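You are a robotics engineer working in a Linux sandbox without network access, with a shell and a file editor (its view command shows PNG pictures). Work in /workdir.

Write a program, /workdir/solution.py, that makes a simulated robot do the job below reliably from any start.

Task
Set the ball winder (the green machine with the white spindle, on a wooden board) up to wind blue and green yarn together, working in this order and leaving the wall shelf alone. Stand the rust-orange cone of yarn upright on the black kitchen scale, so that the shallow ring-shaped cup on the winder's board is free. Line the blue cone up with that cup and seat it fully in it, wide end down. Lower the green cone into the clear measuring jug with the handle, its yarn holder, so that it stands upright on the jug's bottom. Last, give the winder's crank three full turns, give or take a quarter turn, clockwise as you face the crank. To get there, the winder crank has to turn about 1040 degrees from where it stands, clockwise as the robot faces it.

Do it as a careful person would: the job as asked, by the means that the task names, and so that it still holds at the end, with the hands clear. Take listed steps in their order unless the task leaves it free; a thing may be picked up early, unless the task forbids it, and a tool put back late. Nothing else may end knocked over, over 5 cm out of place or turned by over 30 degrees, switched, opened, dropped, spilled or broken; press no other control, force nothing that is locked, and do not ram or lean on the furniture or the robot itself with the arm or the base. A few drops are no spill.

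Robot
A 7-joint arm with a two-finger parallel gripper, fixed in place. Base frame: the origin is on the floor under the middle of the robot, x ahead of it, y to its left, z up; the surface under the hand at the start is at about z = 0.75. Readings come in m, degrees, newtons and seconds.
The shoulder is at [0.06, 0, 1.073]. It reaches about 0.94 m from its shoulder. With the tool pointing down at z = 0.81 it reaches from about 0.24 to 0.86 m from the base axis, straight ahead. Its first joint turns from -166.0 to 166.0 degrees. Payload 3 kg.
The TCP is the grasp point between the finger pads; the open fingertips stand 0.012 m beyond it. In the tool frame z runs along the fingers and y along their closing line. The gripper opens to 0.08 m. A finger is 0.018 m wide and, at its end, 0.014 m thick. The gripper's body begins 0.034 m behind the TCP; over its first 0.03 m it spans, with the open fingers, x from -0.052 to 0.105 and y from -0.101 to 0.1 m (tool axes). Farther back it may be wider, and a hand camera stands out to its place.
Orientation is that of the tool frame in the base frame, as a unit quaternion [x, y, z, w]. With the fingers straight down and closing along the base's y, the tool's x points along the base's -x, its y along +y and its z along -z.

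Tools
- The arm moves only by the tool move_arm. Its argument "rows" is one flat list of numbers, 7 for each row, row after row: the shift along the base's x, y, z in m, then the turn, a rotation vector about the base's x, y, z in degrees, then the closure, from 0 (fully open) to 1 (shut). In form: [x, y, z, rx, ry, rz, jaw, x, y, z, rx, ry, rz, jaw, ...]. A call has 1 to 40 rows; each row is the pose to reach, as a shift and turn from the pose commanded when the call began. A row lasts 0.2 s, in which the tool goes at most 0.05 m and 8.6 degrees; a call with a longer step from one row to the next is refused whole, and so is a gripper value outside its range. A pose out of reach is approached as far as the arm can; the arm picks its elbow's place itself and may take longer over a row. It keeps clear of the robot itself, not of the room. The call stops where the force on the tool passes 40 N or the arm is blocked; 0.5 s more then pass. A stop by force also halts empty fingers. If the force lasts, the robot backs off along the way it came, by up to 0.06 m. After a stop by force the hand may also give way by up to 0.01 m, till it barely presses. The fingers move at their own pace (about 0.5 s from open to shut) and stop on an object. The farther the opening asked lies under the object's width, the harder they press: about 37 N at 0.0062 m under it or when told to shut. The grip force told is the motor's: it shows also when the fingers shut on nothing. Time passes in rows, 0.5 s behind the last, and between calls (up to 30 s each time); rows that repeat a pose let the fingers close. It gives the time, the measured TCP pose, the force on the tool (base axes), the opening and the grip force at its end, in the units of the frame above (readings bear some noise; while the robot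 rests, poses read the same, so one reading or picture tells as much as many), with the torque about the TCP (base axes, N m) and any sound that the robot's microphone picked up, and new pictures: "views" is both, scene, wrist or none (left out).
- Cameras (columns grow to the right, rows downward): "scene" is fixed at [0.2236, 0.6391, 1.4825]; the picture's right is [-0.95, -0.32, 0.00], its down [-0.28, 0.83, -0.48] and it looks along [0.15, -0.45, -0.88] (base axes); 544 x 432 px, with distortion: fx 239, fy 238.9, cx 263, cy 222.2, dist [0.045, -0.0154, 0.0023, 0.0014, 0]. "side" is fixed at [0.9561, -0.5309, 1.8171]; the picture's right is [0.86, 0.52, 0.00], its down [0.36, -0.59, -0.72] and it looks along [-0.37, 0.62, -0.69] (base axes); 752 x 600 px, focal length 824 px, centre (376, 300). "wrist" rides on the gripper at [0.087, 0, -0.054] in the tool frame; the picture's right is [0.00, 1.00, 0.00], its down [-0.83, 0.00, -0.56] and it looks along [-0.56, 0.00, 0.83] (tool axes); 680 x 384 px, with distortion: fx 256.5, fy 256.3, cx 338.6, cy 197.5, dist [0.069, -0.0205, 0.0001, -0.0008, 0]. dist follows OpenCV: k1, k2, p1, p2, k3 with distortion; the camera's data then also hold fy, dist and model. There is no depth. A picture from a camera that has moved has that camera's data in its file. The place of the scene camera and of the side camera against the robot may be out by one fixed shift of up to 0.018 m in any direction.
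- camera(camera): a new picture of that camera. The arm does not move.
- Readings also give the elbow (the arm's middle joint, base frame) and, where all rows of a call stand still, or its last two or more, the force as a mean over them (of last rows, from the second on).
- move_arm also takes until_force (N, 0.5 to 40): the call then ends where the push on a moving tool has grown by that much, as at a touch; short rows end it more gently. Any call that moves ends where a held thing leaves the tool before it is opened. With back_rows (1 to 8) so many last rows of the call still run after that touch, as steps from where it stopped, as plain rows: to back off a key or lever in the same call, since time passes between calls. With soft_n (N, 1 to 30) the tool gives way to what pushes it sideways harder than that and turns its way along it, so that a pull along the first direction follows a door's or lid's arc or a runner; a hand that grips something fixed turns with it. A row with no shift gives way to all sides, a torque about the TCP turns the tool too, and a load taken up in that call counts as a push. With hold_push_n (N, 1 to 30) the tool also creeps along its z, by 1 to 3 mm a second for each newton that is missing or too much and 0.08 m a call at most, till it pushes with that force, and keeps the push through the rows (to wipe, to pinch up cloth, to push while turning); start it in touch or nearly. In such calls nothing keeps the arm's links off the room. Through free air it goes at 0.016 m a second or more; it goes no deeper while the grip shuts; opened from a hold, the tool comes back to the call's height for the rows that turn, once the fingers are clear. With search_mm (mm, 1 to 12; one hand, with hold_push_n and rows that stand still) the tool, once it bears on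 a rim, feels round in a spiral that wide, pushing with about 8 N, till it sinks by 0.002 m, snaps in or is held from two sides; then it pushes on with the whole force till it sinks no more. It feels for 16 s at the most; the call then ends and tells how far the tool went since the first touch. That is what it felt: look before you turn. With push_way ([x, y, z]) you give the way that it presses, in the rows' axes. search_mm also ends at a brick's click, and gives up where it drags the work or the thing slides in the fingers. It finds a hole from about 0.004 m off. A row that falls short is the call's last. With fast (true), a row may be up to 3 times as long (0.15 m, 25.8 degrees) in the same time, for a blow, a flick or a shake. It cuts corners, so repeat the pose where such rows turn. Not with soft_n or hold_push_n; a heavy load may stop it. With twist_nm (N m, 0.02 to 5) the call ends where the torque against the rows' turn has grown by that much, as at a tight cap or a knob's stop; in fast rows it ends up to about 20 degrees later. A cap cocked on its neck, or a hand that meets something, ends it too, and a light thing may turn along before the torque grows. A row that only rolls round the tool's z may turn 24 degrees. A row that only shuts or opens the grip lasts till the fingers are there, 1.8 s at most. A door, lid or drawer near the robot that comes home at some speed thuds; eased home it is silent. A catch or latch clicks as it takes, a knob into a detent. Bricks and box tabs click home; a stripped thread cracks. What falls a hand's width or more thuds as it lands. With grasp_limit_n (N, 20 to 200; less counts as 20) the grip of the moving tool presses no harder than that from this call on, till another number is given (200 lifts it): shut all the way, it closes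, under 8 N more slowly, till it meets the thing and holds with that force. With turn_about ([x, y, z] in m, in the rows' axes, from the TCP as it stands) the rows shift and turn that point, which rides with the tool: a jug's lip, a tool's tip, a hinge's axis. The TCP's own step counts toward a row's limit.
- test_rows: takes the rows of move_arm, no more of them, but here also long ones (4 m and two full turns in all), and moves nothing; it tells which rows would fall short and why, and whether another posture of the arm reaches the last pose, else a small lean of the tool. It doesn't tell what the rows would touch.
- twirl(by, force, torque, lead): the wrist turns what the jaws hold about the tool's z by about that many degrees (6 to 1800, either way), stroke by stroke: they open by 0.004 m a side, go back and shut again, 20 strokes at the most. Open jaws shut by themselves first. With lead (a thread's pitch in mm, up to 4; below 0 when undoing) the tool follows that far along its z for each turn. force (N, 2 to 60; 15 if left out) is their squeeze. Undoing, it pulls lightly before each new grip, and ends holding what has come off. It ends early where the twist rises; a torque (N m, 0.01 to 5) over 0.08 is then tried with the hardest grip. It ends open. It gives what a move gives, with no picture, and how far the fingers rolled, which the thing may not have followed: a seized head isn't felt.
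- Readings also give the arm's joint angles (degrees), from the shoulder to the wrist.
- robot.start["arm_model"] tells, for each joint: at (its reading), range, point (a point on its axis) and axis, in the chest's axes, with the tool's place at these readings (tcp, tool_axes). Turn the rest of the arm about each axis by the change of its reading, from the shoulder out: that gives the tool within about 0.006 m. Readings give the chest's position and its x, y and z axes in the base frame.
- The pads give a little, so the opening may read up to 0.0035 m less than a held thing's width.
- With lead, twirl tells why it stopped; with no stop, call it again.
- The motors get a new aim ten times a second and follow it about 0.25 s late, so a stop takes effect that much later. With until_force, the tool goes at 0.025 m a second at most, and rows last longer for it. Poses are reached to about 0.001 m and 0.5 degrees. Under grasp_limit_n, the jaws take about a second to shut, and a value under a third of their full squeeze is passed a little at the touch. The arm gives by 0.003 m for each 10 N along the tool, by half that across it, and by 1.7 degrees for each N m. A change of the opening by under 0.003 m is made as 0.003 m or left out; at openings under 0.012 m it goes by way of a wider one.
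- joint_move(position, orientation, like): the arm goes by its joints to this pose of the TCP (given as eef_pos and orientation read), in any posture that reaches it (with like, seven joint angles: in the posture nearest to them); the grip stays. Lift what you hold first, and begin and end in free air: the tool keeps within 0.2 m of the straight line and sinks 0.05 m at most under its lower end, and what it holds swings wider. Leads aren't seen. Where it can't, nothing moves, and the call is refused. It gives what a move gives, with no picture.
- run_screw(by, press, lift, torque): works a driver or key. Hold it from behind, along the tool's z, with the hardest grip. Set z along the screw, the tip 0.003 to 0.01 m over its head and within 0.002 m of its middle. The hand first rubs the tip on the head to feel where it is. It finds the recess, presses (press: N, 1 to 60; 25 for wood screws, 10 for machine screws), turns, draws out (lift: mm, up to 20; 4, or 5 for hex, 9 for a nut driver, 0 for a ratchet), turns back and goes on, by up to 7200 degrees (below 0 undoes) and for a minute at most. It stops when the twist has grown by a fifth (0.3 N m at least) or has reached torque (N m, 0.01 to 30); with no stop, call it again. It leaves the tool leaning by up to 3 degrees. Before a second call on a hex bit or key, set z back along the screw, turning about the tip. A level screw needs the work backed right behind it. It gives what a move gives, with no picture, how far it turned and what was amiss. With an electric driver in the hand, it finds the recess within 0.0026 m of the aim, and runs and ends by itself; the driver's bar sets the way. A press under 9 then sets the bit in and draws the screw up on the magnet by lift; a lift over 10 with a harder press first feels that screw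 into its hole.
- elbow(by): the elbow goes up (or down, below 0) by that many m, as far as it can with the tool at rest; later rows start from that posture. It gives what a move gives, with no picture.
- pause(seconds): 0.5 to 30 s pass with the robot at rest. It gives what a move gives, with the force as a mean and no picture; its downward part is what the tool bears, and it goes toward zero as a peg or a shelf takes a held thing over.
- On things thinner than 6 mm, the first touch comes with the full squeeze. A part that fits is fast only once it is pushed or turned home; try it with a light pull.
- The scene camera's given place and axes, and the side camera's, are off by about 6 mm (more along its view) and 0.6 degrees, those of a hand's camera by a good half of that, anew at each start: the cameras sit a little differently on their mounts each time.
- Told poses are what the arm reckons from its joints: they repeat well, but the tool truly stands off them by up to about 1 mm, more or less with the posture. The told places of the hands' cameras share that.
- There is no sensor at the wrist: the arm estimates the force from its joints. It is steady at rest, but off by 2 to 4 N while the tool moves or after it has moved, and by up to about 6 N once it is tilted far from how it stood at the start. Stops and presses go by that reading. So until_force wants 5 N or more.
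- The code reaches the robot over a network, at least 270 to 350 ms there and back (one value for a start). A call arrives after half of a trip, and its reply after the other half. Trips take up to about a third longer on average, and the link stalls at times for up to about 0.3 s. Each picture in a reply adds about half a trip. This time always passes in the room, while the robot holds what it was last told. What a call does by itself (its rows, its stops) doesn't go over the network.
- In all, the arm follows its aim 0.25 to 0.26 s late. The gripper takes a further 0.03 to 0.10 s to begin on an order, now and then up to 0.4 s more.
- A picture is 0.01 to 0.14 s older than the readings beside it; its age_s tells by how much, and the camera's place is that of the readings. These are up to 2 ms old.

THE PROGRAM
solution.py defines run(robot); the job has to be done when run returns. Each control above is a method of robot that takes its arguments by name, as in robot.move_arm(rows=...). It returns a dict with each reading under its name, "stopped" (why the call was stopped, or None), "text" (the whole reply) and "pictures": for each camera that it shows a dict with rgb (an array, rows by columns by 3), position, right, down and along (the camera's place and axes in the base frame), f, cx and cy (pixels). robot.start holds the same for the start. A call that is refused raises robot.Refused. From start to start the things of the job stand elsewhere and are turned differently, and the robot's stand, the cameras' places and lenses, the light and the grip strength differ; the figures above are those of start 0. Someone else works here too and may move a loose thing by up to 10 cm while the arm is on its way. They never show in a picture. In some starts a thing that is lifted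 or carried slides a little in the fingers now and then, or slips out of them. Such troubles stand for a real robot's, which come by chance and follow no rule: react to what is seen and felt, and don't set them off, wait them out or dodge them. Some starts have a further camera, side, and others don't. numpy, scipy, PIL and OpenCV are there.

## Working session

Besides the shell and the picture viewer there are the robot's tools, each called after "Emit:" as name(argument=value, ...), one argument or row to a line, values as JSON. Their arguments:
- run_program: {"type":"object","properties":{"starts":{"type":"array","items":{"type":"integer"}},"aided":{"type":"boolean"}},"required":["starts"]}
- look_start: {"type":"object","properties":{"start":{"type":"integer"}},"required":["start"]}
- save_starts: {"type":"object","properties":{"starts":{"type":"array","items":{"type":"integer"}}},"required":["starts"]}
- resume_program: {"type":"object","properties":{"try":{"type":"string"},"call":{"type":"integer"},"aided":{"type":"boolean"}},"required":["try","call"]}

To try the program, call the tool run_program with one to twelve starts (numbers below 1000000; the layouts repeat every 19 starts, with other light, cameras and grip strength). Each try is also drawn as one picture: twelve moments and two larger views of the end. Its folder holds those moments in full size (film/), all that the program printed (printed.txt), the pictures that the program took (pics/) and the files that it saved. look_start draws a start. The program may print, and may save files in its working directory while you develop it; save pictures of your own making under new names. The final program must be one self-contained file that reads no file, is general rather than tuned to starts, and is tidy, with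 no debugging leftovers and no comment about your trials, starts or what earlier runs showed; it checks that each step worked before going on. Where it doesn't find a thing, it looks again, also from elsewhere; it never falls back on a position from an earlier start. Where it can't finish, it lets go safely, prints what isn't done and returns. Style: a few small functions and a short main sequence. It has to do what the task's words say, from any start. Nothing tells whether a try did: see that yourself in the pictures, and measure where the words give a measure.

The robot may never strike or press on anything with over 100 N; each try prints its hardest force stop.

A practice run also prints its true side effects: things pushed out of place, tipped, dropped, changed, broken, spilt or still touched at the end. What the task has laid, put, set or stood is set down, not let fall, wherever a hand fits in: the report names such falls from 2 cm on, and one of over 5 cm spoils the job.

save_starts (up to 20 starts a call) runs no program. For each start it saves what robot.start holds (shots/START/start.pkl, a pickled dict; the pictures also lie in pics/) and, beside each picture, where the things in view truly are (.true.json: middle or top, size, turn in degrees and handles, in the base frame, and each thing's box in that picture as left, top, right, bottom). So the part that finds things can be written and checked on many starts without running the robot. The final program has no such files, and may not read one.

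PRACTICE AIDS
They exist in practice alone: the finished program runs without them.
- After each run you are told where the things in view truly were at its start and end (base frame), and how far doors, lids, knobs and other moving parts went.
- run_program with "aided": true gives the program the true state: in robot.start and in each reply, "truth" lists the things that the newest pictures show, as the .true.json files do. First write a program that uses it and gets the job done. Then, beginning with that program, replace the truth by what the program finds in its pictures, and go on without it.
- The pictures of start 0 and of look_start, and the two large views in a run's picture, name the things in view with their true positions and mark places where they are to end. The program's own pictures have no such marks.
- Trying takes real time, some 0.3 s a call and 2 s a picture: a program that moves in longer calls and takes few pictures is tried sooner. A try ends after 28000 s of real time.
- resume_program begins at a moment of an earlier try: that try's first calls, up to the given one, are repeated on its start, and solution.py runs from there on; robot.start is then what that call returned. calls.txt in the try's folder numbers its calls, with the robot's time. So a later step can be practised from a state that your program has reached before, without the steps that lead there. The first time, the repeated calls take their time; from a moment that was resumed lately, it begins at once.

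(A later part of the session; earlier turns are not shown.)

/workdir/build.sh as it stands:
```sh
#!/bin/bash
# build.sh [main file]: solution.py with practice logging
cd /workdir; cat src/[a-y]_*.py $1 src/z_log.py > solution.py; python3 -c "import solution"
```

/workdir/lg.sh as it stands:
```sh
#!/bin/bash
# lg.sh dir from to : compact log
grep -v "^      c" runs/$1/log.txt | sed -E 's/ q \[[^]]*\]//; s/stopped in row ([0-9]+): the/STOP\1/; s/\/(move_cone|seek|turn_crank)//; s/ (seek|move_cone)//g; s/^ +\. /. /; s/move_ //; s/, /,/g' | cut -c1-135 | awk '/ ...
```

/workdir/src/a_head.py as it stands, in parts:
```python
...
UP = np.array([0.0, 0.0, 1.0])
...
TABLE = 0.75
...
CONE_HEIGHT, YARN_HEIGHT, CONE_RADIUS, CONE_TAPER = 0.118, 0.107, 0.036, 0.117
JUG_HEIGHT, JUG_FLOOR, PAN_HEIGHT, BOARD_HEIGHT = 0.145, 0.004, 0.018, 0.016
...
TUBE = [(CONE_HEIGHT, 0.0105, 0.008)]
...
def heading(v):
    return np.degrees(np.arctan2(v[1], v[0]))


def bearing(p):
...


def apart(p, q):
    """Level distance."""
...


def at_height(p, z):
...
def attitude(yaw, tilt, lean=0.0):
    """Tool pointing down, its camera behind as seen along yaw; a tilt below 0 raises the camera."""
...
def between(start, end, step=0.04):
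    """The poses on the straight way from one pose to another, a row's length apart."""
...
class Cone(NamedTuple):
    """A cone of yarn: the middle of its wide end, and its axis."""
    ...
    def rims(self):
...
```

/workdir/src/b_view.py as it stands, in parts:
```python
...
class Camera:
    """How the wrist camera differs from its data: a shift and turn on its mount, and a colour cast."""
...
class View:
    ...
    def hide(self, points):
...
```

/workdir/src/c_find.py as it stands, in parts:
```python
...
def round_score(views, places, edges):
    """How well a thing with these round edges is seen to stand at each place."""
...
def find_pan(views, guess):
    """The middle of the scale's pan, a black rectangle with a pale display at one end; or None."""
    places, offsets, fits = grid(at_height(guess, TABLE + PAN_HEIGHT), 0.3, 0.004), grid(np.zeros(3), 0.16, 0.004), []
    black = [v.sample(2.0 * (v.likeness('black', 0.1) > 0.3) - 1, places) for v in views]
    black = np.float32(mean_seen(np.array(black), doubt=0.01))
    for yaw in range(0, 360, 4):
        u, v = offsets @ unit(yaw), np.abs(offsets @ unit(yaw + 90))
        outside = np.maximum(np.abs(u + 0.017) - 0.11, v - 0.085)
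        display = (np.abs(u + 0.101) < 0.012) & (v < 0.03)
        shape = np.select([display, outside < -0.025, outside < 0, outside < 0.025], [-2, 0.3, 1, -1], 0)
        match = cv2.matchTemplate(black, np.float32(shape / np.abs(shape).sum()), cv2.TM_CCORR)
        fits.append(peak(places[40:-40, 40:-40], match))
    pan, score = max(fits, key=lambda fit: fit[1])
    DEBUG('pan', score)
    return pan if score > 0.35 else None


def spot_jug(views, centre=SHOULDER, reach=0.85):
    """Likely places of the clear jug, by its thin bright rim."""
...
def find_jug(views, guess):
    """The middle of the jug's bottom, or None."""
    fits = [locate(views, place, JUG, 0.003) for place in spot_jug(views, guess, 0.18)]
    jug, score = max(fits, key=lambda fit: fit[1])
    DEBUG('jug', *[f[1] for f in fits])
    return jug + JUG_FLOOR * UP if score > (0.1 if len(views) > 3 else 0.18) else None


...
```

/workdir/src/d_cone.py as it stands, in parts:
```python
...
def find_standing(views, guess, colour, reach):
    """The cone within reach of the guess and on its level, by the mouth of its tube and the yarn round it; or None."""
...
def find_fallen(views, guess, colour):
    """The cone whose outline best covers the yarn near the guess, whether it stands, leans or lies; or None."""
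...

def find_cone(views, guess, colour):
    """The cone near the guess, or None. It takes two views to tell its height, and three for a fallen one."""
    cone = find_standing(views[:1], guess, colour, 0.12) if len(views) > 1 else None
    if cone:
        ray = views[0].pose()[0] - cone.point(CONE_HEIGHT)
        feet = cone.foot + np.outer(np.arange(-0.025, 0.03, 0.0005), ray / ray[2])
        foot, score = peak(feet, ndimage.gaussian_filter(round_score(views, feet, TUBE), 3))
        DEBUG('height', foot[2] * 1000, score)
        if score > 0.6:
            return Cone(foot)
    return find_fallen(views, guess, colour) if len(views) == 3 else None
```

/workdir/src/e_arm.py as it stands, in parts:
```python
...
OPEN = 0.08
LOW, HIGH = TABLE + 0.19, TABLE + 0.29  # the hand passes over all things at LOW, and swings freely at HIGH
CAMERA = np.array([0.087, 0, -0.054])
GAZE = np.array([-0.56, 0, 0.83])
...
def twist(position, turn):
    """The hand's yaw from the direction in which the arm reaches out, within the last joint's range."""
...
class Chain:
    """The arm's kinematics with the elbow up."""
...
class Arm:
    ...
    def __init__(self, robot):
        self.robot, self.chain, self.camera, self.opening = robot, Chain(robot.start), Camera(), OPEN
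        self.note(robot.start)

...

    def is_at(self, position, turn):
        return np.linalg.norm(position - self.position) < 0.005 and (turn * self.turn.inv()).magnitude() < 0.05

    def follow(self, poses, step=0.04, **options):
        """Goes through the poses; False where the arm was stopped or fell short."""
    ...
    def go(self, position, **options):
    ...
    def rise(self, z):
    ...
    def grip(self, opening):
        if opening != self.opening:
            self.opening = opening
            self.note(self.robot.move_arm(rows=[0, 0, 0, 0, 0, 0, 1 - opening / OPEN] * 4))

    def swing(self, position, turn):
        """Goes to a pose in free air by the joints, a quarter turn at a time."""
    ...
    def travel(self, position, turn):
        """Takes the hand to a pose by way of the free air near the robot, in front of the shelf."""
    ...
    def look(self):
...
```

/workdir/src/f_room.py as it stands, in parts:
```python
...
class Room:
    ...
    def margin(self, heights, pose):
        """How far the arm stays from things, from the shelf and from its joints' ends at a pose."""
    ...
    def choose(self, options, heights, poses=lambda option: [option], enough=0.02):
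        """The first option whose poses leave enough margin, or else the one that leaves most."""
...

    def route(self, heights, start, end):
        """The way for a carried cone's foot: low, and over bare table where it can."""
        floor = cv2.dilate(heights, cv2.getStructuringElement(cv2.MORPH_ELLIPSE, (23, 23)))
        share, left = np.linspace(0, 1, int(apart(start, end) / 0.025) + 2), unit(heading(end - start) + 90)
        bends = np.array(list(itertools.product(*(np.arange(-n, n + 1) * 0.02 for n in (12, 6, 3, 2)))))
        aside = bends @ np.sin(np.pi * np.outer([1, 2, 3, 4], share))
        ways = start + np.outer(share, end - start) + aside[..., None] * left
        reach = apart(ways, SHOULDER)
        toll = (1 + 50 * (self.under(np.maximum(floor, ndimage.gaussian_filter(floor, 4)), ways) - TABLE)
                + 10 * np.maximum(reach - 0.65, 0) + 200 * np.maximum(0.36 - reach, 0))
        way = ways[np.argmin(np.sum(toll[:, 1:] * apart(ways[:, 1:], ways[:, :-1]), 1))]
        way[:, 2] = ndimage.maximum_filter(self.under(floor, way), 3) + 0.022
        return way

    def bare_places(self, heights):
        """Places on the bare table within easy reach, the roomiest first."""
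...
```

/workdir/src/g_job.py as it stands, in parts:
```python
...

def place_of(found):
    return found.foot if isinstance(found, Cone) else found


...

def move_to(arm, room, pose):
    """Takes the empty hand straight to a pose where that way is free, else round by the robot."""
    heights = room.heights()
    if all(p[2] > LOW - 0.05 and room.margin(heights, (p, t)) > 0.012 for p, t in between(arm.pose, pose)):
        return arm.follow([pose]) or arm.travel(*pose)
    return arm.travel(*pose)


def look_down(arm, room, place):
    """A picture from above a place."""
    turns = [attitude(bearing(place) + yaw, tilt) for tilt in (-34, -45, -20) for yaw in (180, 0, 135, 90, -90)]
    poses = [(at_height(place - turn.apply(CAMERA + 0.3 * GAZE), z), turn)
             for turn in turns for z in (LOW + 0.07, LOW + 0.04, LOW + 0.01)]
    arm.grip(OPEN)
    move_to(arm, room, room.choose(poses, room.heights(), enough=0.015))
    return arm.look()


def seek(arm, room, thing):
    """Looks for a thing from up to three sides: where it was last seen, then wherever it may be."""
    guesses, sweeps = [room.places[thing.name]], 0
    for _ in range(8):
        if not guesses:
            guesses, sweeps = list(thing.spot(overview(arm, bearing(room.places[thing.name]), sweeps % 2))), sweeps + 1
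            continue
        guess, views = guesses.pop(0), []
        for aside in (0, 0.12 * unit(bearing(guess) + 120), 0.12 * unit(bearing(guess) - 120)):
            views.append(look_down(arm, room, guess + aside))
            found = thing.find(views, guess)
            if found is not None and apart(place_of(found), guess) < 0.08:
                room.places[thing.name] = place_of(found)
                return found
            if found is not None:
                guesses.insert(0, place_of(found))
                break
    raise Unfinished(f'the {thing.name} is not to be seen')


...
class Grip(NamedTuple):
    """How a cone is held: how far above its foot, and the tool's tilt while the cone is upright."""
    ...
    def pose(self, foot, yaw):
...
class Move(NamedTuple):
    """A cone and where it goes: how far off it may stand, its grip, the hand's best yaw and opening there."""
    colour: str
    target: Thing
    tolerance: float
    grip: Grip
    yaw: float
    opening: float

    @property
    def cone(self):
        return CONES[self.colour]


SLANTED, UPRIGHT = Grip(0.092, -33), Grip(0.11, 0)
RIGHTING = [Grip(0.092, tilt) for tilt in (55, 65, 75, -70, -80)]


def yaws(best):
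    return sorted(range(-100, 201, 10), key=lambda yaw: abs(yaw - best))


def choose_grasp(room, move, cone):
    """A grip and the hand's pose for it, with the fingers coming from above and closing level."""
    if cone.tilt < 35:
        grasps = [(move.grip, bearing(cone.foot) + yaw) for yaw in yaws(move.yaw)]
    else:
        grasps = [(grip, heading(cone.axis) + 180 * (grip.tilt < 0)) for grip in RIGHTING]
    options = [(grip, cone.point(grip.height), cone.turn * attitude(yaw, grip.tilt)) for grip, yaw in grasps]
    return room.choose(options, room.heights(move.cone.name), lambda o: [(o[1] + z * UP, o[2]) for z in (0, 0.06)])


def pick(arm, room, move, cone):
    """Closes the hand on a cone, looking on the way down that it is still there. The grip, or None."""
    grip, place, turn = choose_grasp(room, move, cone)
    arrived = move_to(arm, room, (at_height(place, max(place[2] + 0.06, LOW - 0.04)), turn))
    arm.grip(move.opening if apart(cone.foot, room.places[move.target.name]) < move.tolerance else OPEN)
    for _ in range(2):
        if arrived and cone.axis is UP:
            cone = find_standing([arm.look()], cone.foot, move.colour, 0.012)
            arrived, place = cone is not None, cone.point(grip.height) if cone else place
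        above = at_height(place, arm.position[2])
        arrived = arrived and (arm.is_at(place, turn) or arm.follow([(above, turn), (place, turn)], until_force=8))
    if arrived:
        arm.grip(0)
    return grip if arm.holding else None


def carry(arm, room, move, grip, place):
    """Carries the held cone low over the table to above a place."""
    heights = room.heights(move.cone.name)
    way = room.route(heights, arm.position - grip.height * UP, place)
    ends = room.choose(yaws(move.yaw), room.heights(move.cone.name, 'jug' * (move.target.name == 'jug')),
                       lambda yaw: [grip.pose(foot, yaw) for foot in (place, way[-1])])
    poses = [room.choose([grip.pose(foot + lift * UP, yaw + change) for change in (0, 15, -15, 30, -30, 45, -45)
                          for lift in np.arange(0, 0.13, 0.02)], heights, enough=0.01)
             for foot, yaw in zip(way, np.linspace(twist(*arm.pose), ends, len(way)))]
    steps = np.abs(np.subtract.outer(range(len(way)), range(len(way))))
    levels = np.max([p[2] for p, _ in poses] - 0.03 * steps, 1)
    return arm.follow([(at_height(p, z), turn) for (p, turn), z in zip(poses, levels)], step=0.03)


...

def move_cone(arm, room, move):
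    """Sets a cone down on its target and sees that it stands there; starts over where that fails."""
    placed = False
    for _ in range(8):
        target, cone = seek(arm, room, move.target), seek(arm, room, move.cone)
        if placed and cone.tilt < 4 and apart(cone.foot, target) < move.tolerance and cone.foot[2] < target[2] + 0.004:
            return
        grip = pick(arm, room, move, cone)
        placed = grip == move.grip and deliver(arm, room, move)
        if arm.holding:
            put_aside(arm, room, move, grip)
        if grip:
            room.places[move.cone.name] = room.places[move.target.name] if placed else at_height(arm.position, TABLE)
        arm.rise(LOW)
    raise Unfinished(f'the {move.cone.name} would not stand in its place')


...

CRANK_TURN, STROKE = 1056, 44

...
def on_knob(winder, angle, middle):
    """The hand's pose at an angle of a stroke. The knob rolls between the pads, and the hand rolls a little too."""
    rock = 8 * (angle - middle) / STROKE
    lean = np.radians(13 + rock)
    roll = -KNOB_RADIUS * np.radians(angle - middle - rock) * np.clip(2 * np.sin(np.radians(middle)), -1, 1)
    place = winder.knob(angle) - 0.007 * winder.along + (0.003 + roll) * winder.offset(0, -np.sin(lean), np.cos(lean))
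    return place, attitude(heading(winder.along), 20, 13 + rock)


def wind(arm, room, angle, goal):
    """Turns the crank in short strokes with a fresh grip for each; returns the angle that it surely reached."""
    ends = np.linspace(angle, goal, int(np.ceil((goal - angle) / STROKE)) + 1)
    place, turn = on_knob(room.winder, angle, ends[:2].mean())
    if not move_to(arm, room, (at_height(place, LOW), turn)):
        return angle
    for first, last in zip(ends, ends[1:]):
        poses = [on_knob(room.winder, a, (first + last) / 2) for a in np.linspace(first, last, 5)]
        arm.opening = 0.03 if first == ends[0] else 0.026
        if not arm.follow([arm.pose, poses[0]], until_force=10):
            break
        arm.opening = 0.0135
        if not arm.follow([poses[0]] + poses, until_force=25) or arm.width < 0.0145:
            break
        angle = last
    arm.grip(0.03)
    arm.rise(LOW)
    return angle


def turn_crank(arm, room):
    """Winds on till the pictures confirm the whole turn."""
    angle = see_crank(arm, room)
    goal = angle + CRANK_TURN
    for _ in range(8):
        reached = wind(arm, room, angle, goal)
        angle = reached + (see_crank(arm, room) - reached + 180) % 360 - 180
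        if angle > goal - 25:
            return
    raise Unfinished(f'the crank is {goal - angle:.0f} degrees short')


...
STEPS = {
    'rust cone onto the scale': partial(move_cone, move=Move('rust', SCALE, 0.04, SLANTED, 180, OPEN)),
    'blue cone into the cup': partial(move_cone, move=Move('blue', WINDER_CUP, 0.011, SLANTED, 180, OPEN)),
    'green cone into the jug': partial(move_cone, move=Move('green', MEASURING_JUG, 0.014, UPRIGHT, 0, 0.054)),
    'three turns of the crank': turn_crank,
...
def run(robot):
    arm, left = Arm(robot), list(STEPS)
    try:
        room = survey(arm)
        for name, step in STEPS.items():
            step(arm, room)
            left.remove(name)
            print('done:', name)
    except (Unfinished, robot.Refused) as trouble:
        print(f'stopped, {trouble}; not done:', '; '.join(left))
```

```bash
cd /workdir; python3 - <<'E'
s=open('src/d_cone.py').read()
a=s.index('def find_cone')
s=s[:a]+'''def find_cone(views, guess, colour):
    """The cone near the guess, or None. It takes two views to tell its level, and three for a fallen one."""
    if len(views) == 1:
        return None
    cones = [find_standing(views, at_height(guess, TABLE + level), colour, 0.12) for level in (0, BOARD_HEIGHT + 0.001)]
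    standing = [cone for cone in cones if cone and round_score(views, cone.foot[None], TUBE)[0] > 0.6]
    return standing[0] if standing else find_fallen(views, guess, colour) if len(views) == 3 else None

'''
open('src/d_cone.py','w').write(s)
s=open('src/c_find.py').read()
s=s.replace("for place in spot_jug(views, guess, 0.18)]","for place in [at_height(guess, TABLE), *spot_jug(views, guess, 0.18)]]").replace("score > (0.1 if len(views) > 3 else 0.18)","score > 0.11").replace("pan if score > 0.35","pan if score > 0.3")
open('src/c_find.py','w').write(s)

s=open('src/e_arm.py').read()
s=s.replace('''        self.robot, self.chain, self.camera, self.opening = robot, Chain(robot.start), Camera(), OPEN
''','''        self.robot, self.chain, self.camera = robot, Chain(robot.start), Camera()
        self.opening = self.first_width = OPEN
''')
s=s.replace('''1 - opening / OPEN] * 4))
''','''1 - opening / OPEN] * 4))
            self.first_width = self.width
''')
s=s.replace('''    def is_at(self''','''    @property
    def slid(self):
        """How far the held cone has slid down, by how much the jaws have closed on its taper."""
        return max(self.first_width - self.width, 0) / (2 * CONE_TAPER)

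    def is_at(self''')
open('src/e_arm.py','w').write(s)

s=open('src/f_room.py').read()
s=s.replace("3) + 0.022","3) + 0.025")
open('src/f_room.py','w').write(s)

s=open('src/g_job.py').read()
def sub(a,b,new):
    global s
    i=s.index(a); j=s.index(b,i+1); s=s[:i]+new+s[j:]
sub('def move_to','def seek','''def move_to(arm, room, pose):
    """Takes the empty hand straight to a like pose where that way is free, else round by the robot."""
    heights, way = room.heights(), between(arm.pose, pose)
    alike = (pose[1] * arm.turn.inv()).magnitude() < 0.8 and abs(arm.joints[2]) < 0.7
    if alike and all(p[2] > LOW - 0.05 and room.margin(heights, (p, turn)) > 0.012 for p, turn in way):
        return arm.follow([pose]) or arm.travel(*pose)
    return arm.travel(*pose)


def look_down(arm, room, place):
    """A picture from above a place."""
    turns = [attitude(bearing(place) + yaw, tilt) for yaw in yaws(twist(*arm.pose), 45) for tilt in (-34, -22)]
    poses = [(at_height(place - turn.apply(CAMERA + 0.3 * GAZE), z), turn)
             for turn in turns for z in (LOW + 0.07, LOW + 0.04, LOW + 0.01)]
    arm.grip(OPEN)
    move_to(arm, room, room.choose(poses, room.heights(), enough=0.015))
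    return arm.look()


''')
sub('def yaws','def choose_grasp','')
s=s.replace('''def place_of(found):''','''def yaws(best, step=10):
    """The yaws that the hand can take, those nearest to the best one first."""
    return sorted(range(-90, 201, step), key=lambda yaw: abs(yaw - best))


def place_of(found):''')
sub('def pick','def carry','''def pick(arm, room, move, cone):
    """Closes the hand on a cone, looking on the way down that it is still there. The grip, or None."""
    def still_there():
        return cone.tilt > 0 or find_standing([arm.look()], cone.foot, move.colour, 0.009)

    grip, place, turn = choose_grasp(room, move, cone)
    if move_to(arm, room, (at_height(place, max(place[2] + 0.06, LOW - 0.04)), turn)):
        arm.grip(move.opening if apart(cone.foot, room.places[move.target.name]) < move.tolerance else OPEN)
        if still_there() and arm.follow([(place, turn)], until_force=8) and still_there():
            arm.grip(0)
    return grip if arm.holding else None


''')
sub('def carry','def move_cone','''def carry(arm, room, move, higher):
    """Carries the held cone low over the table to above its target."""
    grip, place, heights = move.grip, room.places[move.target.name], room.heights(move.cone.name)
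    way = room.route(heights, arm.position, place) + (higher + arm.slid) * UP
    last = room.choose(yaws(move.yaw), room.heights(move.cone.name, move.target.name),
                       lambda yaw: [grip.pose(foot, yaw) for foot in (place, way[-1])])
    poses = [room.choose([grip.pose(foot + lift * UP, yaw + change) for change in (0, 15, -15, 30, -30, 45, -45)
                          for lift in np.arange(0, 0.13, 0.02)], heights, enough=0.01)
             for foot, yaw in zip(way, np.linspace(twist(*arm.pose), last, len(way)))]
    steps = np.abs(np.subtract.outer(range(len(way)), range(len(way))))
    levels = np.max([p[2] for p, _ in poses] - 0.03 * steps, 1)
    return arm.follow([(at_height(p, z), turn) for (p, turn), z in zip(poses, levels)], step=0.03)


def set_down(arm, move, place):
    """Lowers the held cone till it touches, and lets go if that was on the place's own level."""
    goal = place + move.grip.height * UP
    arm.follow([(at_height(goal, arm.position[2]), arm.turn), (goal - 0.01 * UP, arm.turn)], until_force=6)
    if not arm.holding or not -0.006 < arm.position[2] - goal[2] < arm.slid + move.slack:
        return False
    arm.grip(move.opening)
    arm.go(arm.position + 0.06 * UP, until_force=10)
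    return True


def deliver(arm, room, move):
    """Brings the held cone to its target, which is looked at once more before the cone goes down."""
    name = move.target.name
    for higher in (0, 0.02, 0.04):
        if arm.holding and carry(arm, room, move, higher):
            view = arm.look()
            view.hide(Cone(arm.position - move.grip.height * UP).rims())
            seen = move.target.find([view], room.places[name])
            if seen is None:
                return False
            moved, room.places[name] = apart(seen, room.places[name]) > 0.03, seen
            if not moved and set_down(arm, move, seen):
                return True
    return False


def let_go(arm):
    """Lowers what the hand holds till it rests, opens and rises."""
    if arm.holding:
        arm.go(at_height(arm.position, TABLE + 0.02), until_force=6)
        arm.grip(OPEN)
    arm.rise(LOW)


def put_aside(arm, room, move, grip):
    """Stands the held cone on the bare table."""
    def poses(option):
        return [grip.pose(at_height(option[0], z), option[1]) for z in (TABLE, LOW + 0.01)]

    heights = room.heights(move.cone.name)
    options = itertools.product(room.bare_places(heights), yaws(0, 30))
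    arm.travel(*poses(room.choose(options, heights, poses, enough=0.012))[1])
    let_go(arm)


''')
s=s.replace(" and cone.foot[2] < target[2] + 0.004:"," and abs(cone.foot[2] - target[2]) < 0.006:")
s=s.replace('''    """A cone and where it goes: how far off it may stand, its grip, the hand's best yaw and opening there."""
    colour: str
    target: Thing
    tolerance: float
    grip: Grip
    yaw: float
    opening: float
''','''    """A cone, where it goes, and how."""
    colour: str
    target: Thing
    tolerance: float  # how far from the target's middle it may stand
    grip: Grip = Grip(0.092, -33)  # slanted, to reach the far side of the table
    yaw: float = 180
    opening: float = OPEN  # as far as the fingers may open there
    slack: float = 0.005  # how much too high the hand may stop there
''')
s=s.replace("SLANTED, UPRIGHT = Grip(0.092, -33), Grip(0.11, 0)\n","")
s=s.replace("0.04, SLANTED, 180, OPEN)","0.04, slack=0.01)").replace("0.011, SLANTED, 180, OPEN)","0.011)").replace("0.014, UPRIGHT, 0, 0.054)","0.014, Grip(0.101, 0), 0, 0.055, 0.012)")
s=s.replace("    return place, attitude(heading(winder.along)","    return at_height(place, max(place[2], TABLE + 0.025)), attitude(heading(winder.along)")
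sub('def wind','def turn_crank','''def wind(arm, room, angle, goal):
    """Turns the crank in short strokes with a fresh grip for each; returns the angle that it surely reached."""
    ends = np.linspace(angle, goal, int(np.ceil((goal - angle) / STROKE)) + 1)
    place, turn = on_knob(room.winder, angle, ends[:2].mean())
    arm.grip(0.03)
    if move_to(arm, room, (at_height(place, LOW), turn)) and arm.follow([(place, turn)], until_force=8):
        for first, last in zip(ends, ends[1:]):
            stroke = [on_knob(room.winder, a, (first + last) / 2) for a in np.linspace(first, last, 5)]
            arm.opening = 0.0135
            if not arm.follow(stroke[:1] + stroke, until_force=25) or arm.width < 0.0145:
                break
            angle, arm.opening = last, 0.026
            if not arm.follow([arm.pose, on_knob(room.winder, last, 1.5 * last - 0.5 * first)], until_force=25):
                break
    arm.grip(0.03)
    arm.rise(LOW)
    return angle


''')
s=s.replace('''        print(f'stopped, {trouble}''','''        let_go(arm)
        print(f'stopped, {trouble}''')
s=s.replace("CRANK_TURN, STROKE = 1056, 44","CRANK_TURN, STROKE = 1060, 45")
open('src/g_job.py','w').write(s)
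s=open('src/f_room.py').read()
s=s.replace("    def route(self, heights, start, end):","    def route(self, heights, start, end):")
open('src/f_room.py','w').write(s)
E
./build.sh; cat > rs.py <<'E'
# summary of a run folder: trouble lines only
import sys,re,glob
for d in sorted(glob.glob(f'/workdir/runs/{sys.argv[1]}_*')):
    L=open(d+'/log.txt').read().split('\n'); out=[]; sc={}
    for l in L:
        m=re.match(r'\s+\. (\w+) (.*)',l)
        if m: sc.setdefault(m[1],[]).append(m[2].split()[0] if m[1]!='jug' else str(max(map(float,m[2].split()))))
        elif 'MOVED' in l or 'REFUSED' in l or re.search(r'tilt ([3-9]|\d\d)',l): out.append(re.sub(' +',' ',l)[:110])
        elif ('stopped' in l and 'set_down' not in l and 'let_go' not in l) or 'short' in l: out.append(re.sub(r' q \[.*?\]','',l).replace('stopped in row','STOP').replace('/move_cone','')[:150])
        elif 'set_down' in l and 'stopped' in l: m=re.search(r', ([.\d]+)\] r.* w ([.\d]+)',l); sc.setdefault('down',[]).append(m[1]+'/'+m[2])
    print('==',d.split('/')[-1],open(d+'/printed.txt').read().strip().split('\n')[-1],'| winds',sum('rise/wind' in l for l in L))
    print('  ',' | '.join(k+' '+' '.join(v if k!='margin' else sorted(v,key=float)[:4]) for k,v in sc.items() if k not in('stand',)))
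    last=None
    for o in out:
        if o[:40]!=last: print('  ',o)
        last=o[:40]
E
```

```text
(no output)
```

Emit:
run_program(
  starts=[10,1,14],
  aided=true,
)

```text
start 10: the program ran to its end; ended at 372 s after 164 calls; force stops 0; side effects: none; picture: runs/013_start10/film.png
truly, at the start (base frame, m): cone of yarn middle [0.885, -0.28, 0.825], turned -90.0 degrees; kitchen scale pan top [0.708, 0.28, 0.768], turned -90.0 degrees; cone of yarn middle [0.347, -0.055, 0.809], turned 167.0 degrees; cone cup of the ball winder top [0.885, -0.28, 0.766], turned -90.0 degrees; cone of yarn middle [0.376, 0.044, 0.809], turned 91.0 degrees; dye jug top [0.358, 0.262, 0.754], turned -99.0 degrees; winder crank middle [0.626, -0.299, 0.83], turned to 40.0 degrees (shut 0.0, open 360.0); measuring jug middle [0.356, 0.248, 0.822], turned -99.0 degrees; kitchen scale tare button middle [0.604, 0.225, 0.769], slid to -0.0 (shut 0.0, open 0.002); index card middle [0.615, 0.07, 0.75], turned -90.0 degrees; counter key middle [0.6, -0.168, 0.807], slid to -0.0 (shut 0.0, open 0.005); kitchen scale middle [0.69, 0.28, 0.759], turned -90.0 degrees; number wheel middle [0.596, -0.146, 0.777], turned to -0.0 degrees (shut 0.0, open 360.0); ink pad middle [0.76, 0.08, 0.758], turned -90.0 degrees; row counter middle [0.6, -0.15, 0.775], turned -90.0 degrees; sponge middle [0.37, 0.39, 0.766]
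truly, at the end (base frame, m): cone of yarn middle [0.709, 0.282, 0.827], turned -58.0 degrees; kitchen scale pan top [0.708, 0.28, 0.768], turned -90.0 degrees; cone of yarn middle [0.888, -0.279, 0.825], turned 16.0 degrees; cone cup of the ball winder top [0.885, -0.28, 0.766], turned -90.0 degrees; cone of yarn middle [0.376, 0.044, 0.809], turned 91.0 degrees; dye jug top [0.358, 0.262, 0.754], turned -99.0 degrees; winder crank middle [0.626, -0.299, 0.83], turned to 40.0 degrees (shut 0.0, open 360.0); winder spindle middle [0.735, -0.28, 0.838], turned to 200.0 degrees (shut 0.0, open 360.0); pen pot middle [0.95, -0.15, 0.799], turned -90.0 degrees; weaving comb middle [0.76, -0.14, 0.755], turned -90.0 degrees; water beaker middle [0.93, -0.06, 0.797], turned -90.0 degrees; rubber stamp middle [0.82, -0.04, 0.789], turned -90.0 degrees; yellow weft row middle [0.772, -0.51, 0.781], slid to 0.06 (shut 0.0, open 0.09); stirring stick middle [0.815, -0.153, 1.235], turned -90.0 degrees; tape measure middle [0.89, -0.3, 1.263], turned -90.0 degrees; lap loom middle [0.76, -0.51, 0.767], turned -90.0 degrees
truly, parts that move: winder crank turns from 0 (shut) to 360 (open) degrees: 40 at the start, 40 to 40 on the way, 40 at the end; kitchen scale tare button slides from 0 (shut) to 2 (open) mm: -0 at the start, -0 to -0 on the way, -0 at the end; counter key slides from 0 (shut) to 5 (open) mm: -0 at the start, -0 to -0 on the way, -0 at the end; number wheel turns from 0 (shut) to 360 (open) degrees: -0 at the start, -0 to -0 on the way, -0 at the end; winder spindle turns from 0 (shut) to 360 (open) degrees: 200 at the start, 200 to 200 on the way, 200 at the end; button box lid turns from 0 (shut) to 100 (open) degrees: -0 at the start, -0 to -0 on the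 way, -0 at the end; yellow weft row slides from 0 (shut) to 90 (open) mm: 60 at the start, 60 to 60 on the way, 60 at the end; carder feed roller turns from 0 (shut) to 360 (open) degrees: 0 at the start, 0 to 0 on the way, 0 at the end
done: rust cone onto the scale
stopped, the blue cone would not stand in its place; not done: blue cone into the cup; green cone into the jug; three turns of the crank
calls 164 pics 51 clock 372.1 cpu 26

start 1: the program ran to its end; ended at 435 s after 196 calls; force stops 0; side effects: none; picture: runs/013_start1/film.png
truly, at the start (base frame, m): cone of yarn middle [0.357, -0.824, 0.825], turned -135.0 degrees; kitchen scale pan top [0.628, -0.303, 0.768], turned -135.0 degrees; cone of yarn middle [0.091, -0.494, 0.809], turned -35.0 degrees; cone cup of the ball winder top [0.357, -0.824, 0.766], turned -135.0 degrees; cone of yarn middle [0.114, -0.285, 0.809], turned 128.0 degrees; dye jug top [0.365, -0.12, 0.754], turned 91.0 degrees; winder crank middle [0.161, -0.654, 0.83], turned to 40.0 degrees (shut 0.0, open 360.0); measuring jug middle [0.365, -0.106, 0.822], turned 91.0 degrees; index card middle [0.414, -0.385, 0.75], turned -135.0 degrees; kitchen scale tare button middle [0.515, -0.268, 0.769], slid to -0.0 (shut 0.0, open 0.002); counter key middle [0.235, -0.543, 0.807], slid to -0.0 (shut 0.0, open 0.005); ink pad middle [0.523, -0.481, 0.758], turned -135.0 degrees; number wheel middle [0.248, -0.525, 0.777], turned to -0.0 degrees (shut 0.0, open 360.0); kitchen scale middle [0.615, -0.29, 0.759], turned -135.0 degrees; row counter middle [0.247, -0.53, 0.775], turned -135.0 degrees; cone of yarn middle [0.692, -0.508, 1.289], turned -135.0 degrees
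truly, at the end (base frame, m): cone of yarn middle [0.628, -0.305, 0.827], turned -53.0 degrees; kitchen scale pan top [0.628, -0.303, 0.768], turned -135.0 degrees; cone of yarn middle [0.357, -0.823, 0.825], turned 121.0 degrees; cone cup of the ball winder top [0.357, -0.824, 0.766], turned -135.0 degrees; cone of yarn middle [0.114, -0.285, 0.809], turned 128.0 degrees; dye jug top [0.365, -0.12, 0.754], turned 91.0 degrees; winder crank middle [0.161, -0.654, 0.83], turned to 40.0 degrees (shut 0.0, open 360.0); winder spindle middle [0.251, -0.718, 0.838], turned to 200.0 degrees (shut 0.0, open 360.0); pen pot middle [0.495, -0.778, 0.799], turned -135.0 degrees; weaving comb middle [0.371, -0.635, 0.755], turned -139.0 degrees; water beaker middle [0.544, -0.7, 0.797], turned -135.0 degrees; rubber stamp middle [0.481, -0.608, 0.789], turned -135.0 degrees; yellow weft row middle [0.115, -0.907, 0.781], slid to 0.06 (shut 0.0, open 0.09); stirring stick middle [0.398, -0.684, 1.235], turned -135.0 degrees; tape measure middle [0.346, -0.841, 1.263], turned -135.0 degrees; lap loom middle [0.106, -0.898, 0.767], turned -135.0 degrees
truly, parts that move: winder crank turns from 0 (shut) to 360 (open) degrees: 40 at the start, 40 to 40 on the way, 40 at the end; kitchen scale tare button slides from 0 (shut) to 2 (open) mm: -0 at the start, -0 to -0 on the way, -0 at the end; counter key slides from 0 (shut) to 5 (open) mm: -0 at the start, -0 to -0 on the way, -0 at the end; number wheel turns from 0 (shut) to 360 (open) degrees: -0 at the start, -0 to -0 on the way, -0 at the end; carder feed roller turns from 0 (shut) to 360 (open) degrees: 0 at the start, 0 to 0 on the way, 0 at the end; mister trigger turns from 0 (shut) to 20 (open) degrees: -0 at the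 start, -0 to -0 on the way, -0 at the end; winder spindle turns from 0 (shut) to 360 (open) degrees: 200 at the start, 200 to 200 on the way, 200 at the end; button box lid turns from 0 (shut) to 100 (open) degrees: -0 at the start, -0 to -0 on the way, -0 at the end
done: rust cone onto the scale
stopped, the blue cone would not stand in its place; not done: blue cone into the cup; green cone into the jug; three turns of the crank
calls 196 pics 59 clock 434.6 cpu 40

start 14: the program ran to its end; ended at 310 s after 136 calls; force stops 0; side effects: cone of yarn was let fall 3 cm into its place; picture: runs/013_start14/film.png
truly, at the start (base frame, m): cone of yarn middle [0.357, -0.824, 0.825], turned -135.0 degrees; kitchen scale pan top [0.628, -0.303, 0.768], turned -135.0 degrees; cone of yarn middle [0.063, -0.48, 0.809], turned 119.0 degrees; cone cup of the ball winder top [0.357, -0.824, 0.766], turned -135.0 degrees; cone of yarn middle [0.214, -0.266, 0.809], turned -164.0 degrees; dye jug top [0.362, -0.083, 0.754], turned -137.0 degrees; winder crank middle [0.161, -0.654, 0.83], turned to 40.0 degrees (shut 0.0, open 360.0); stirring stick middle [0.398, -0.684, 1.235], turned -135.0 degrees; index card middle [0.414, -0.385, 0.75], turned -135.0 degrees; glass storage jar middle [0.601, -0.601, 1.312], turned -135.0 degrees; counter key middle [0.235, -0.543, 0.807], slid to -0.0 (shut 0.0, open 0.005); measuring jug middle [0.351, -0.093, 0.822], turned -137.0 degrees; cone of yarn middle [0.692, -0.508, 1.289], turned -135.0 degrees; kitchen scale tare button middle [0.515, -0.268, 0.769], slid to -0.0 (shut 0.0, open 0.002); number wheel middle [0.248, -0.525, 0.777], turned to -0.0 degrees (shut 0.0, open 360.0); row counter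 middle [0.247, -0.53, 0.775], turned -135.0 degrees
truly, at the end (base frame, m): cone of yarn middle [0.357, -0.826, 0.825], turned -135.0 degrees; kitchen scale pan top [0.628, -0.303, 0.768], turned -135.0 degrees; cone of yarn middle [0.063, -0.48, 0.809], turned 119.0 degrees; cone cup of the ball winder top [0.357, -0.824, 0.766], turned -135.0 degrees; cone of yarn middle [0.214, -0.266, 0.809], turned -164.0 degrees; dye jug top [0.362, -0.083, 0.754], turned -137.0 degrees; winder crank middle [0.161, -0.654, 0.83], turned to 40.0 degrees (shut 0.0, open 360.0); winder spindle middle [0.251, -0.718, 0.838], turned to 200.0 degrees (shut 0.0, open 360.0); pen pot middle [0.495, -0.778, 0.799], turned -135.0 degrees; weaving comb middle [0.368, -0.636, 0.755], turned -135.0 degrees; water beaker middle [0.544, -0.7, 0.797], turned -135.0 degrees; rubber stamp middle [0.481, -0.608, 0.789], turned -135.0 degrees; stirring stick middle [0.398, -0.684, 1.235], turned -135.0 degrees; tape measure middle [0.346, -0.841, 1.263], turned -135.0 degrees; counter key middle [0.235, -0.543, 0.807], slid to -0.0 (shut 0.0, open 0.005); yellow weft row middle [0.115, -0.907, 0.781], slid to 0.06 (shut 0.0, open 0.09)
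truly, parts that move: winder crank turns from 0 (shut) to 360 (open) degrees: 40 at the start, 40 to 40 on the way, 40 at the end; counter key slides from 0 (shut) to 5 (open) mm: -0 at the start, -0 to -0 on the way, -0 at the end; kitchen scale tare button slides from 0 (shut) to 2 (open) mm: -0 at the start, -0 to -0 on the way, -0 at the end; number wheel turns from 0 (shut) to 360 (open) degrees: -0 at the start, -0 to -0 on the way, -0 at the end; winder spindle turns from 0 (shut) to 360 (open) degrees: 200 at the start, 200 to 200 on the way, 200 at the end; button box lid turns from 0 (shut) to 100 (open) degrees: -0 at the start, -0 to -0 on the way, -0 at the end; yellow weft row slides from 0 (shut) to 90 (open) mm: 60 at the start, 60 to 60 on the way, 60 at the end; carder feed roller turns from 0 (shut) to 360 (open) degrees: 0 at the start, 0 to 0 on the way, 0 at the end
stopped, the rust cone would not stand in its place; not done: rust cone onto the scale; blue cone into the cup; green cone into the jug; three turns of the crank
calls 136 pics 41 clock 309.8 cpu 26
```

```bash
cd /workdir; python3 rs.py 013; ./lg.sh 013_start14 24 44; ./lg.sh 013_start10 58 72
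```

```text
== 013_start1 calls 196 pics 59 clock 434.6 cpu 40 | winds 0
   winder 0.53 0.68 | pan 0.86 0.86 0.86 0.43 0.8 | jug 0.3 | margin -8.0 -7.19 -2.7 2.08 | down 0.862/0.0529 0.859/0.0538 | cup 0.74 0.74 0.74 0.74 0.74 0.58 0.59 0.7 0.67 | fallen 0.83 1.47 1.46 1.46
   62 t130 move_ 27 carry/deliver [0.174, -0.528, 0.971] r0.54 tw165 ti-33 w 0.0 F [0.8, 0.6, 1.0] STOP 9: the held thing left the tool; the commanded po
   78 t162 move_ 25 carry/deliver [0.301, -0.64, 0.952] r0.68 tw156 ti-33 w 0.0 F [3.5, 1.9, 1.6] STOP 14: the held thing left the tool; the commanded po
    cone [ 0.378 -0.421 0.779] tilt 96 yaw 80.0 rel [ 35. 364. -171.]
    MOVED weaving comb [ 0.368 -0.636 0.755] -> [ 0.371 -0.635 0.755]
    cone [ 0.378 -0.421 0.779] tilt 96 yaw 80.0 rel [ 92. 179. -231.]
   101 t209 move_ 10 travel/put_aside [0.412, -0.431, 0.902] r0.56 tw215 ti17 w 0.0 F [3.4, -1.9, -0.3] STOP 4: the held thing left the tool; the command
    cone [ 0.385 -0.425 0.779] tilt 96 yaw 79.0 rel [ 42. 361. -170.]
   167 t365 move_ 3 pick [0.357, -0.823, 0.852] r0.88 tw140 ti-33 w 0.0798 F [1.9, -1.3, 3.0] STOP 3: the force on the tool changed by as much as was ask
   181 t398 move_ 3 pick [0.359, -0.824, 0.852] r0.88 tw150 ti-33 w 0.0798 F [1.7, -1.9, 1.5] STOP 3: the force on the tool changed by as much as was ask
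   195 t430 move_ 3 pick [0.36, -0.825, 0.852] r0.88 tw150 ti-33 w 0.0798 F [2.3, 1.1, 2.4] STOP 3: the force on the tool changed by as much as was asked
== 013_start10 calls 164 pics 51 clock 372.1 cpu 26 | winds 0
   winder 0.48 0.68 | pan 0.85 0.84 0.87 0.44 0.79 | jug 0.15 | margin 7.06 7.06 7.06 7.06 | down 0.868/0.0518 0.859/0.0535 | cup 0.7 0.53 0.68 0.68 0.67 0.68 0.65 0.62 0.6
   79 t170 move_ 3 pick [0.885, -0.278, 0.851] r0.87 tw140 ti-33 w 0.0801 F [-0.7, 0.9, -0.3] STOP 3: the force on the tool changed by as much as was ask
   93 t203 move_ 3 pick [0.886, -0.278, 0.851] r0.87 tw140 ti-33 w 0.0801 F [0.6, -1.2, -2.0] STOP 3: the force on the tool changed by as much as was ask
   107 t236 move_ 3 pick [0.886, -0.278, 0.851] r0.87 tw140 ti-33 w 0.0801 F [0.0, 1.8, -1.9] STOP 3: the force on the tool changed by as much as was ask
   121 t269 move_ 3 pick [0.888, -0.277, 0.851] r0.87 tw140 ti-33 w 0.0801 F [-0.6, 0.3, -1.5] STOP 3: the force on the tool changed by as much as was as
   135 t302 move_ 3 pick [0.889, -0.278, 0.851] r0.87 tw140 ti-33 w 0.0801 F [-0.5, -0.6, -0.6] STOP 3: the force on the tool changed by as much as was a
   149 t334 move_ 3 pick [0.889, -0.277, 0.851] r0.87 tw140 ti-33 w 0.0801 F [1.4, 1.0, -1.2] STOP 3: the force on the tool changed by as much as was ask
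   163 t367 move_ 3 pick [0.889, -0.277, 0.85] r0.87 tw140 ti-33 w 0.0801 F [0.2, 0.0, -0.5] STOP 3: the force on the tool changed by as much as was aske
== 013_start14 calls 136 pics 41 clock 309.8 cpu 26 | winds 0
   winder 0.66 0.71 | pan 0.81 0.85 0.84 0.84 0.85 0.84 0.84 0.84 0.84 0.85 | jug 0.25 | margin -3.59 0.27 0.27 0.27
   28 t58 move_ 3 pick [0.354, -0.825, 0.851] r0.88 tw190 ti-33 w 0.0799 F [-0.2, -0.5, 0.3] STOP 3: the force on the tool changed by as much as was aske
   43 t93 move_ 3 pick [0.355, -0.826, 0.85] r0.88 tw190 ti-34 w 0.0799 F [-0.7, -0.7, 3.1] STOP 3: the force on the tool changed by as much as was asked
   58 t128 move_ 3 pick [0.355, -0.826, 0.851] r0.88 tw190 ti-33 w 0.0799 F [1.7, -2.2, -0.2] STOP 3: the force on the tool changed by as much as was ask
   73 t164 move_ 3 pick [0.354, -0.827, 0.85] r0.88 tw190 ti-33 w 0.0799 F [0.4, -0.7, -1.1] STOP 3: the force on the tool changed by as much as was aske
   90 t204 move_ 3 pick [0.355, -0.827, 0.851] r0.88 tw190 ti-33 w 0.0799 F [-0.8, -2.3, -0.8] STOP 3: the force on the tool changed by as much as was as
   105 t239 move_ 3 pick [0.354, -0.828, 0.851] r0.88 tw190 ti-33 w 0.0799 F [-1.4, -2.7, -2.5] STOP 3: the force on the tool changed by as much as was a
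   120 t274 move_ 3 pick [0.354, -0.828, 0.851] r0.88 tw190 ti-33 w 0.0799 F [-1.2, -1.9, 0.7] STOP 3: the force on the tool changed by as much as was as
   136 t310 move_ 31 carry/deliver [0.364, -0.798, 0.952] r0.85 tw190 ti-33 w 0.0 F [-0.7, -3.0, 0.2] STOP 6: the held thing left the tool; the commanded
24 t50 4 move_to/look_down [0.417,-0.692,0.98] r0.78 tw180 ti-34 w 0.0799 F [-0.5,-1.1,-1.1]  
25 PIC 10 look_down . stand 0.63 0.69 . stand 0.86 0.79 . margin 0.27 30.0
26 t53 6 move_to/pick [0.353,-0.827,0.902] r0.88 tw190 ti-33 w 0.0799 F [0.1,-2.5,1.1]  
27 PIC 11 still_there pick . stand 0.82 0.63
28 t58 3 pick [0.354,-0.825,0.851] r0.88 tw190 ti-33 w 0.0799 F [-0.2,-0.5,0.3] STOP3 force on the tool changed by as much as was asked
29 t62 4 rise [0.354,-0.825,0.94] r0.88 tw190 ti-33 w 0.0799 F [-1.4,-1.9,-0.7]   . margin 85.44 1.0
30 t65 12 travel/move_to/look_down [0.261,-0.565,1.04] r0.60 tw190 ti-34 w 0.0799 F [0.5,-0.7,-1.5]  
31 t68 joint 0 swing/travel/move_to [0.451,-0.455,1.04] r0.60 tw185 ti-33 w 0.0799 F [-1.4,-2.7,-0.4]  
32 t71 joint 0 swing/travel/move_to [0.589,-0.283,1.04] r0.60 tw180 ti-34 w 0.0799 F [-1.0,-3.4,1.2]  
33 t72 4 travel/move_to/look_down [0.591,-0.284,1.01] r0.60 tw180 ti-34 w 0.0799 F [-0.9,-2.1,-0.4]  
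34 PIC 12 look_down . pan 0.84 . margin 13.85 42.0
35 t77 16 move_to/look_down [0.34,-0.786,0.95] r0.83 tw180 ti-34 w 0.0799 F [-1.4,-1.0,-0.5]  
36 PIC 13 look_down . margin 16.37 2.0
37 t80 4 move_to/look_down [0.413,-0.697,0.98] r0.78 tw180 ti-34 w 0.0799 F [0.6,-2.0,0.0]  
38 PIC 14 look_down . stand 0.67 0.7 . stand 0.89 0.79 . margin 0.27 30.0
39 t84 9 travel/move_to/pick [0.331,-0.535,1.04] r0.60 tw180 ti-34 w 0.0799 F [-0.1,-2.8,-1.3]  
40 t85 joint 0 swing/travel/move_to [0.262,-0.565,1.04] r0.60 tw190 ti-33 w 0.0799 F [0.0,-0.3,-1.3]  
41 t89 12 travel/move_to/pick [0.354,-0.826,0.902] r0.88 tw190 ti-33 w 0.0799 F [-0.5,-2.1,1.3]  
42 PIC 15 still_there pick . stand 0.82 0.64
43 t93 3 pick [0.355,-0.826,0.85] r0.88 tw190 ti-34 w 0.0799 F [-0.7,-0.7,3.1] STOP3 force on the tool changed by as much as was asked;
44 t98 4 rise [0.355,-0.826,0.94] r0.88 tw190 ti-34 w 0.0799 F [-1.1,-1.7,-0.2]   . margin 85.44 1.0
58 PIC 21 still_there pick . stand 0.71 0.89
59 t118 4 grip/pick [0.345,-0.054,0.842] r0.29 tw-30 ti-33 w 0.0535 F [-0.9,1.0,-0.4]  
60 t128 38 carry/deliver [0.786,-0.17,0.952] r0.75 tw140 ti-33 w 0.0535 F [0.8,0.1,-3.2]  
61 t131 12 carry/deliver [0.885,-0.279,0.893] r0.87 tw190 ti-33 w 0.0535 F [-0.2,0.1,-3.8]  
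62 PIC 22 deliver . cup 0.53
63 t134 4 set_down/deliver [0.886,-0.278,0.859] r0.87 tw190 ti-33 w 0.0535 F [-0.1,-0.1,-2.7] STOP3 force on the tool changed by as muc
64 t136 4 grip/set_down/deliver [0.886,-0.278,0.859] r0.87 tw190 ti-33 w 0.0801 F [0.1,0.0,-2.7]  
65 t140 3 set_down/deliver [0.886,-0.278,0.919] r0.87 tw190 ti-33 w 0.0801 F [1.6,-0.7,-2.4]  
66 t142 2 rise [0.886,-0.278,0.94] r0.87 tw190 ti-33 w 0.0801 F [0.5,1.7,-2.3]   . margin 18.4 3.0
67 t145 12 travel/move_to/look_down [0.628,-0.191,1.041] r0.60 tw190 ti-33 w 0.0801 F [2.0,-0.6,-2.9]  
68 t148 joint 0 swing/travel/move_to [0.629,-0.192,1.04] r0.60 tw180 ti-34 w 0.0801 F [2.1,0.7,-2.5]  
69 t151 11 travel/move_to/look_down [0.845,-0.264,0.95] r0.83 tw180 ti-34 w 0.0801 F [-0.1,1.2,-1.5]  
70 PIC 23 look_down . cup 0.68 . margin 18.4 3.0
71 t153 2 move_to/look_down [0.847,-0.266,0.95] r0.83 tw180 ti-34 w 0.0801 F [1.9,0.5,-2.1]  
72 PIC 24 look_down . margin 27.37 2.0
```

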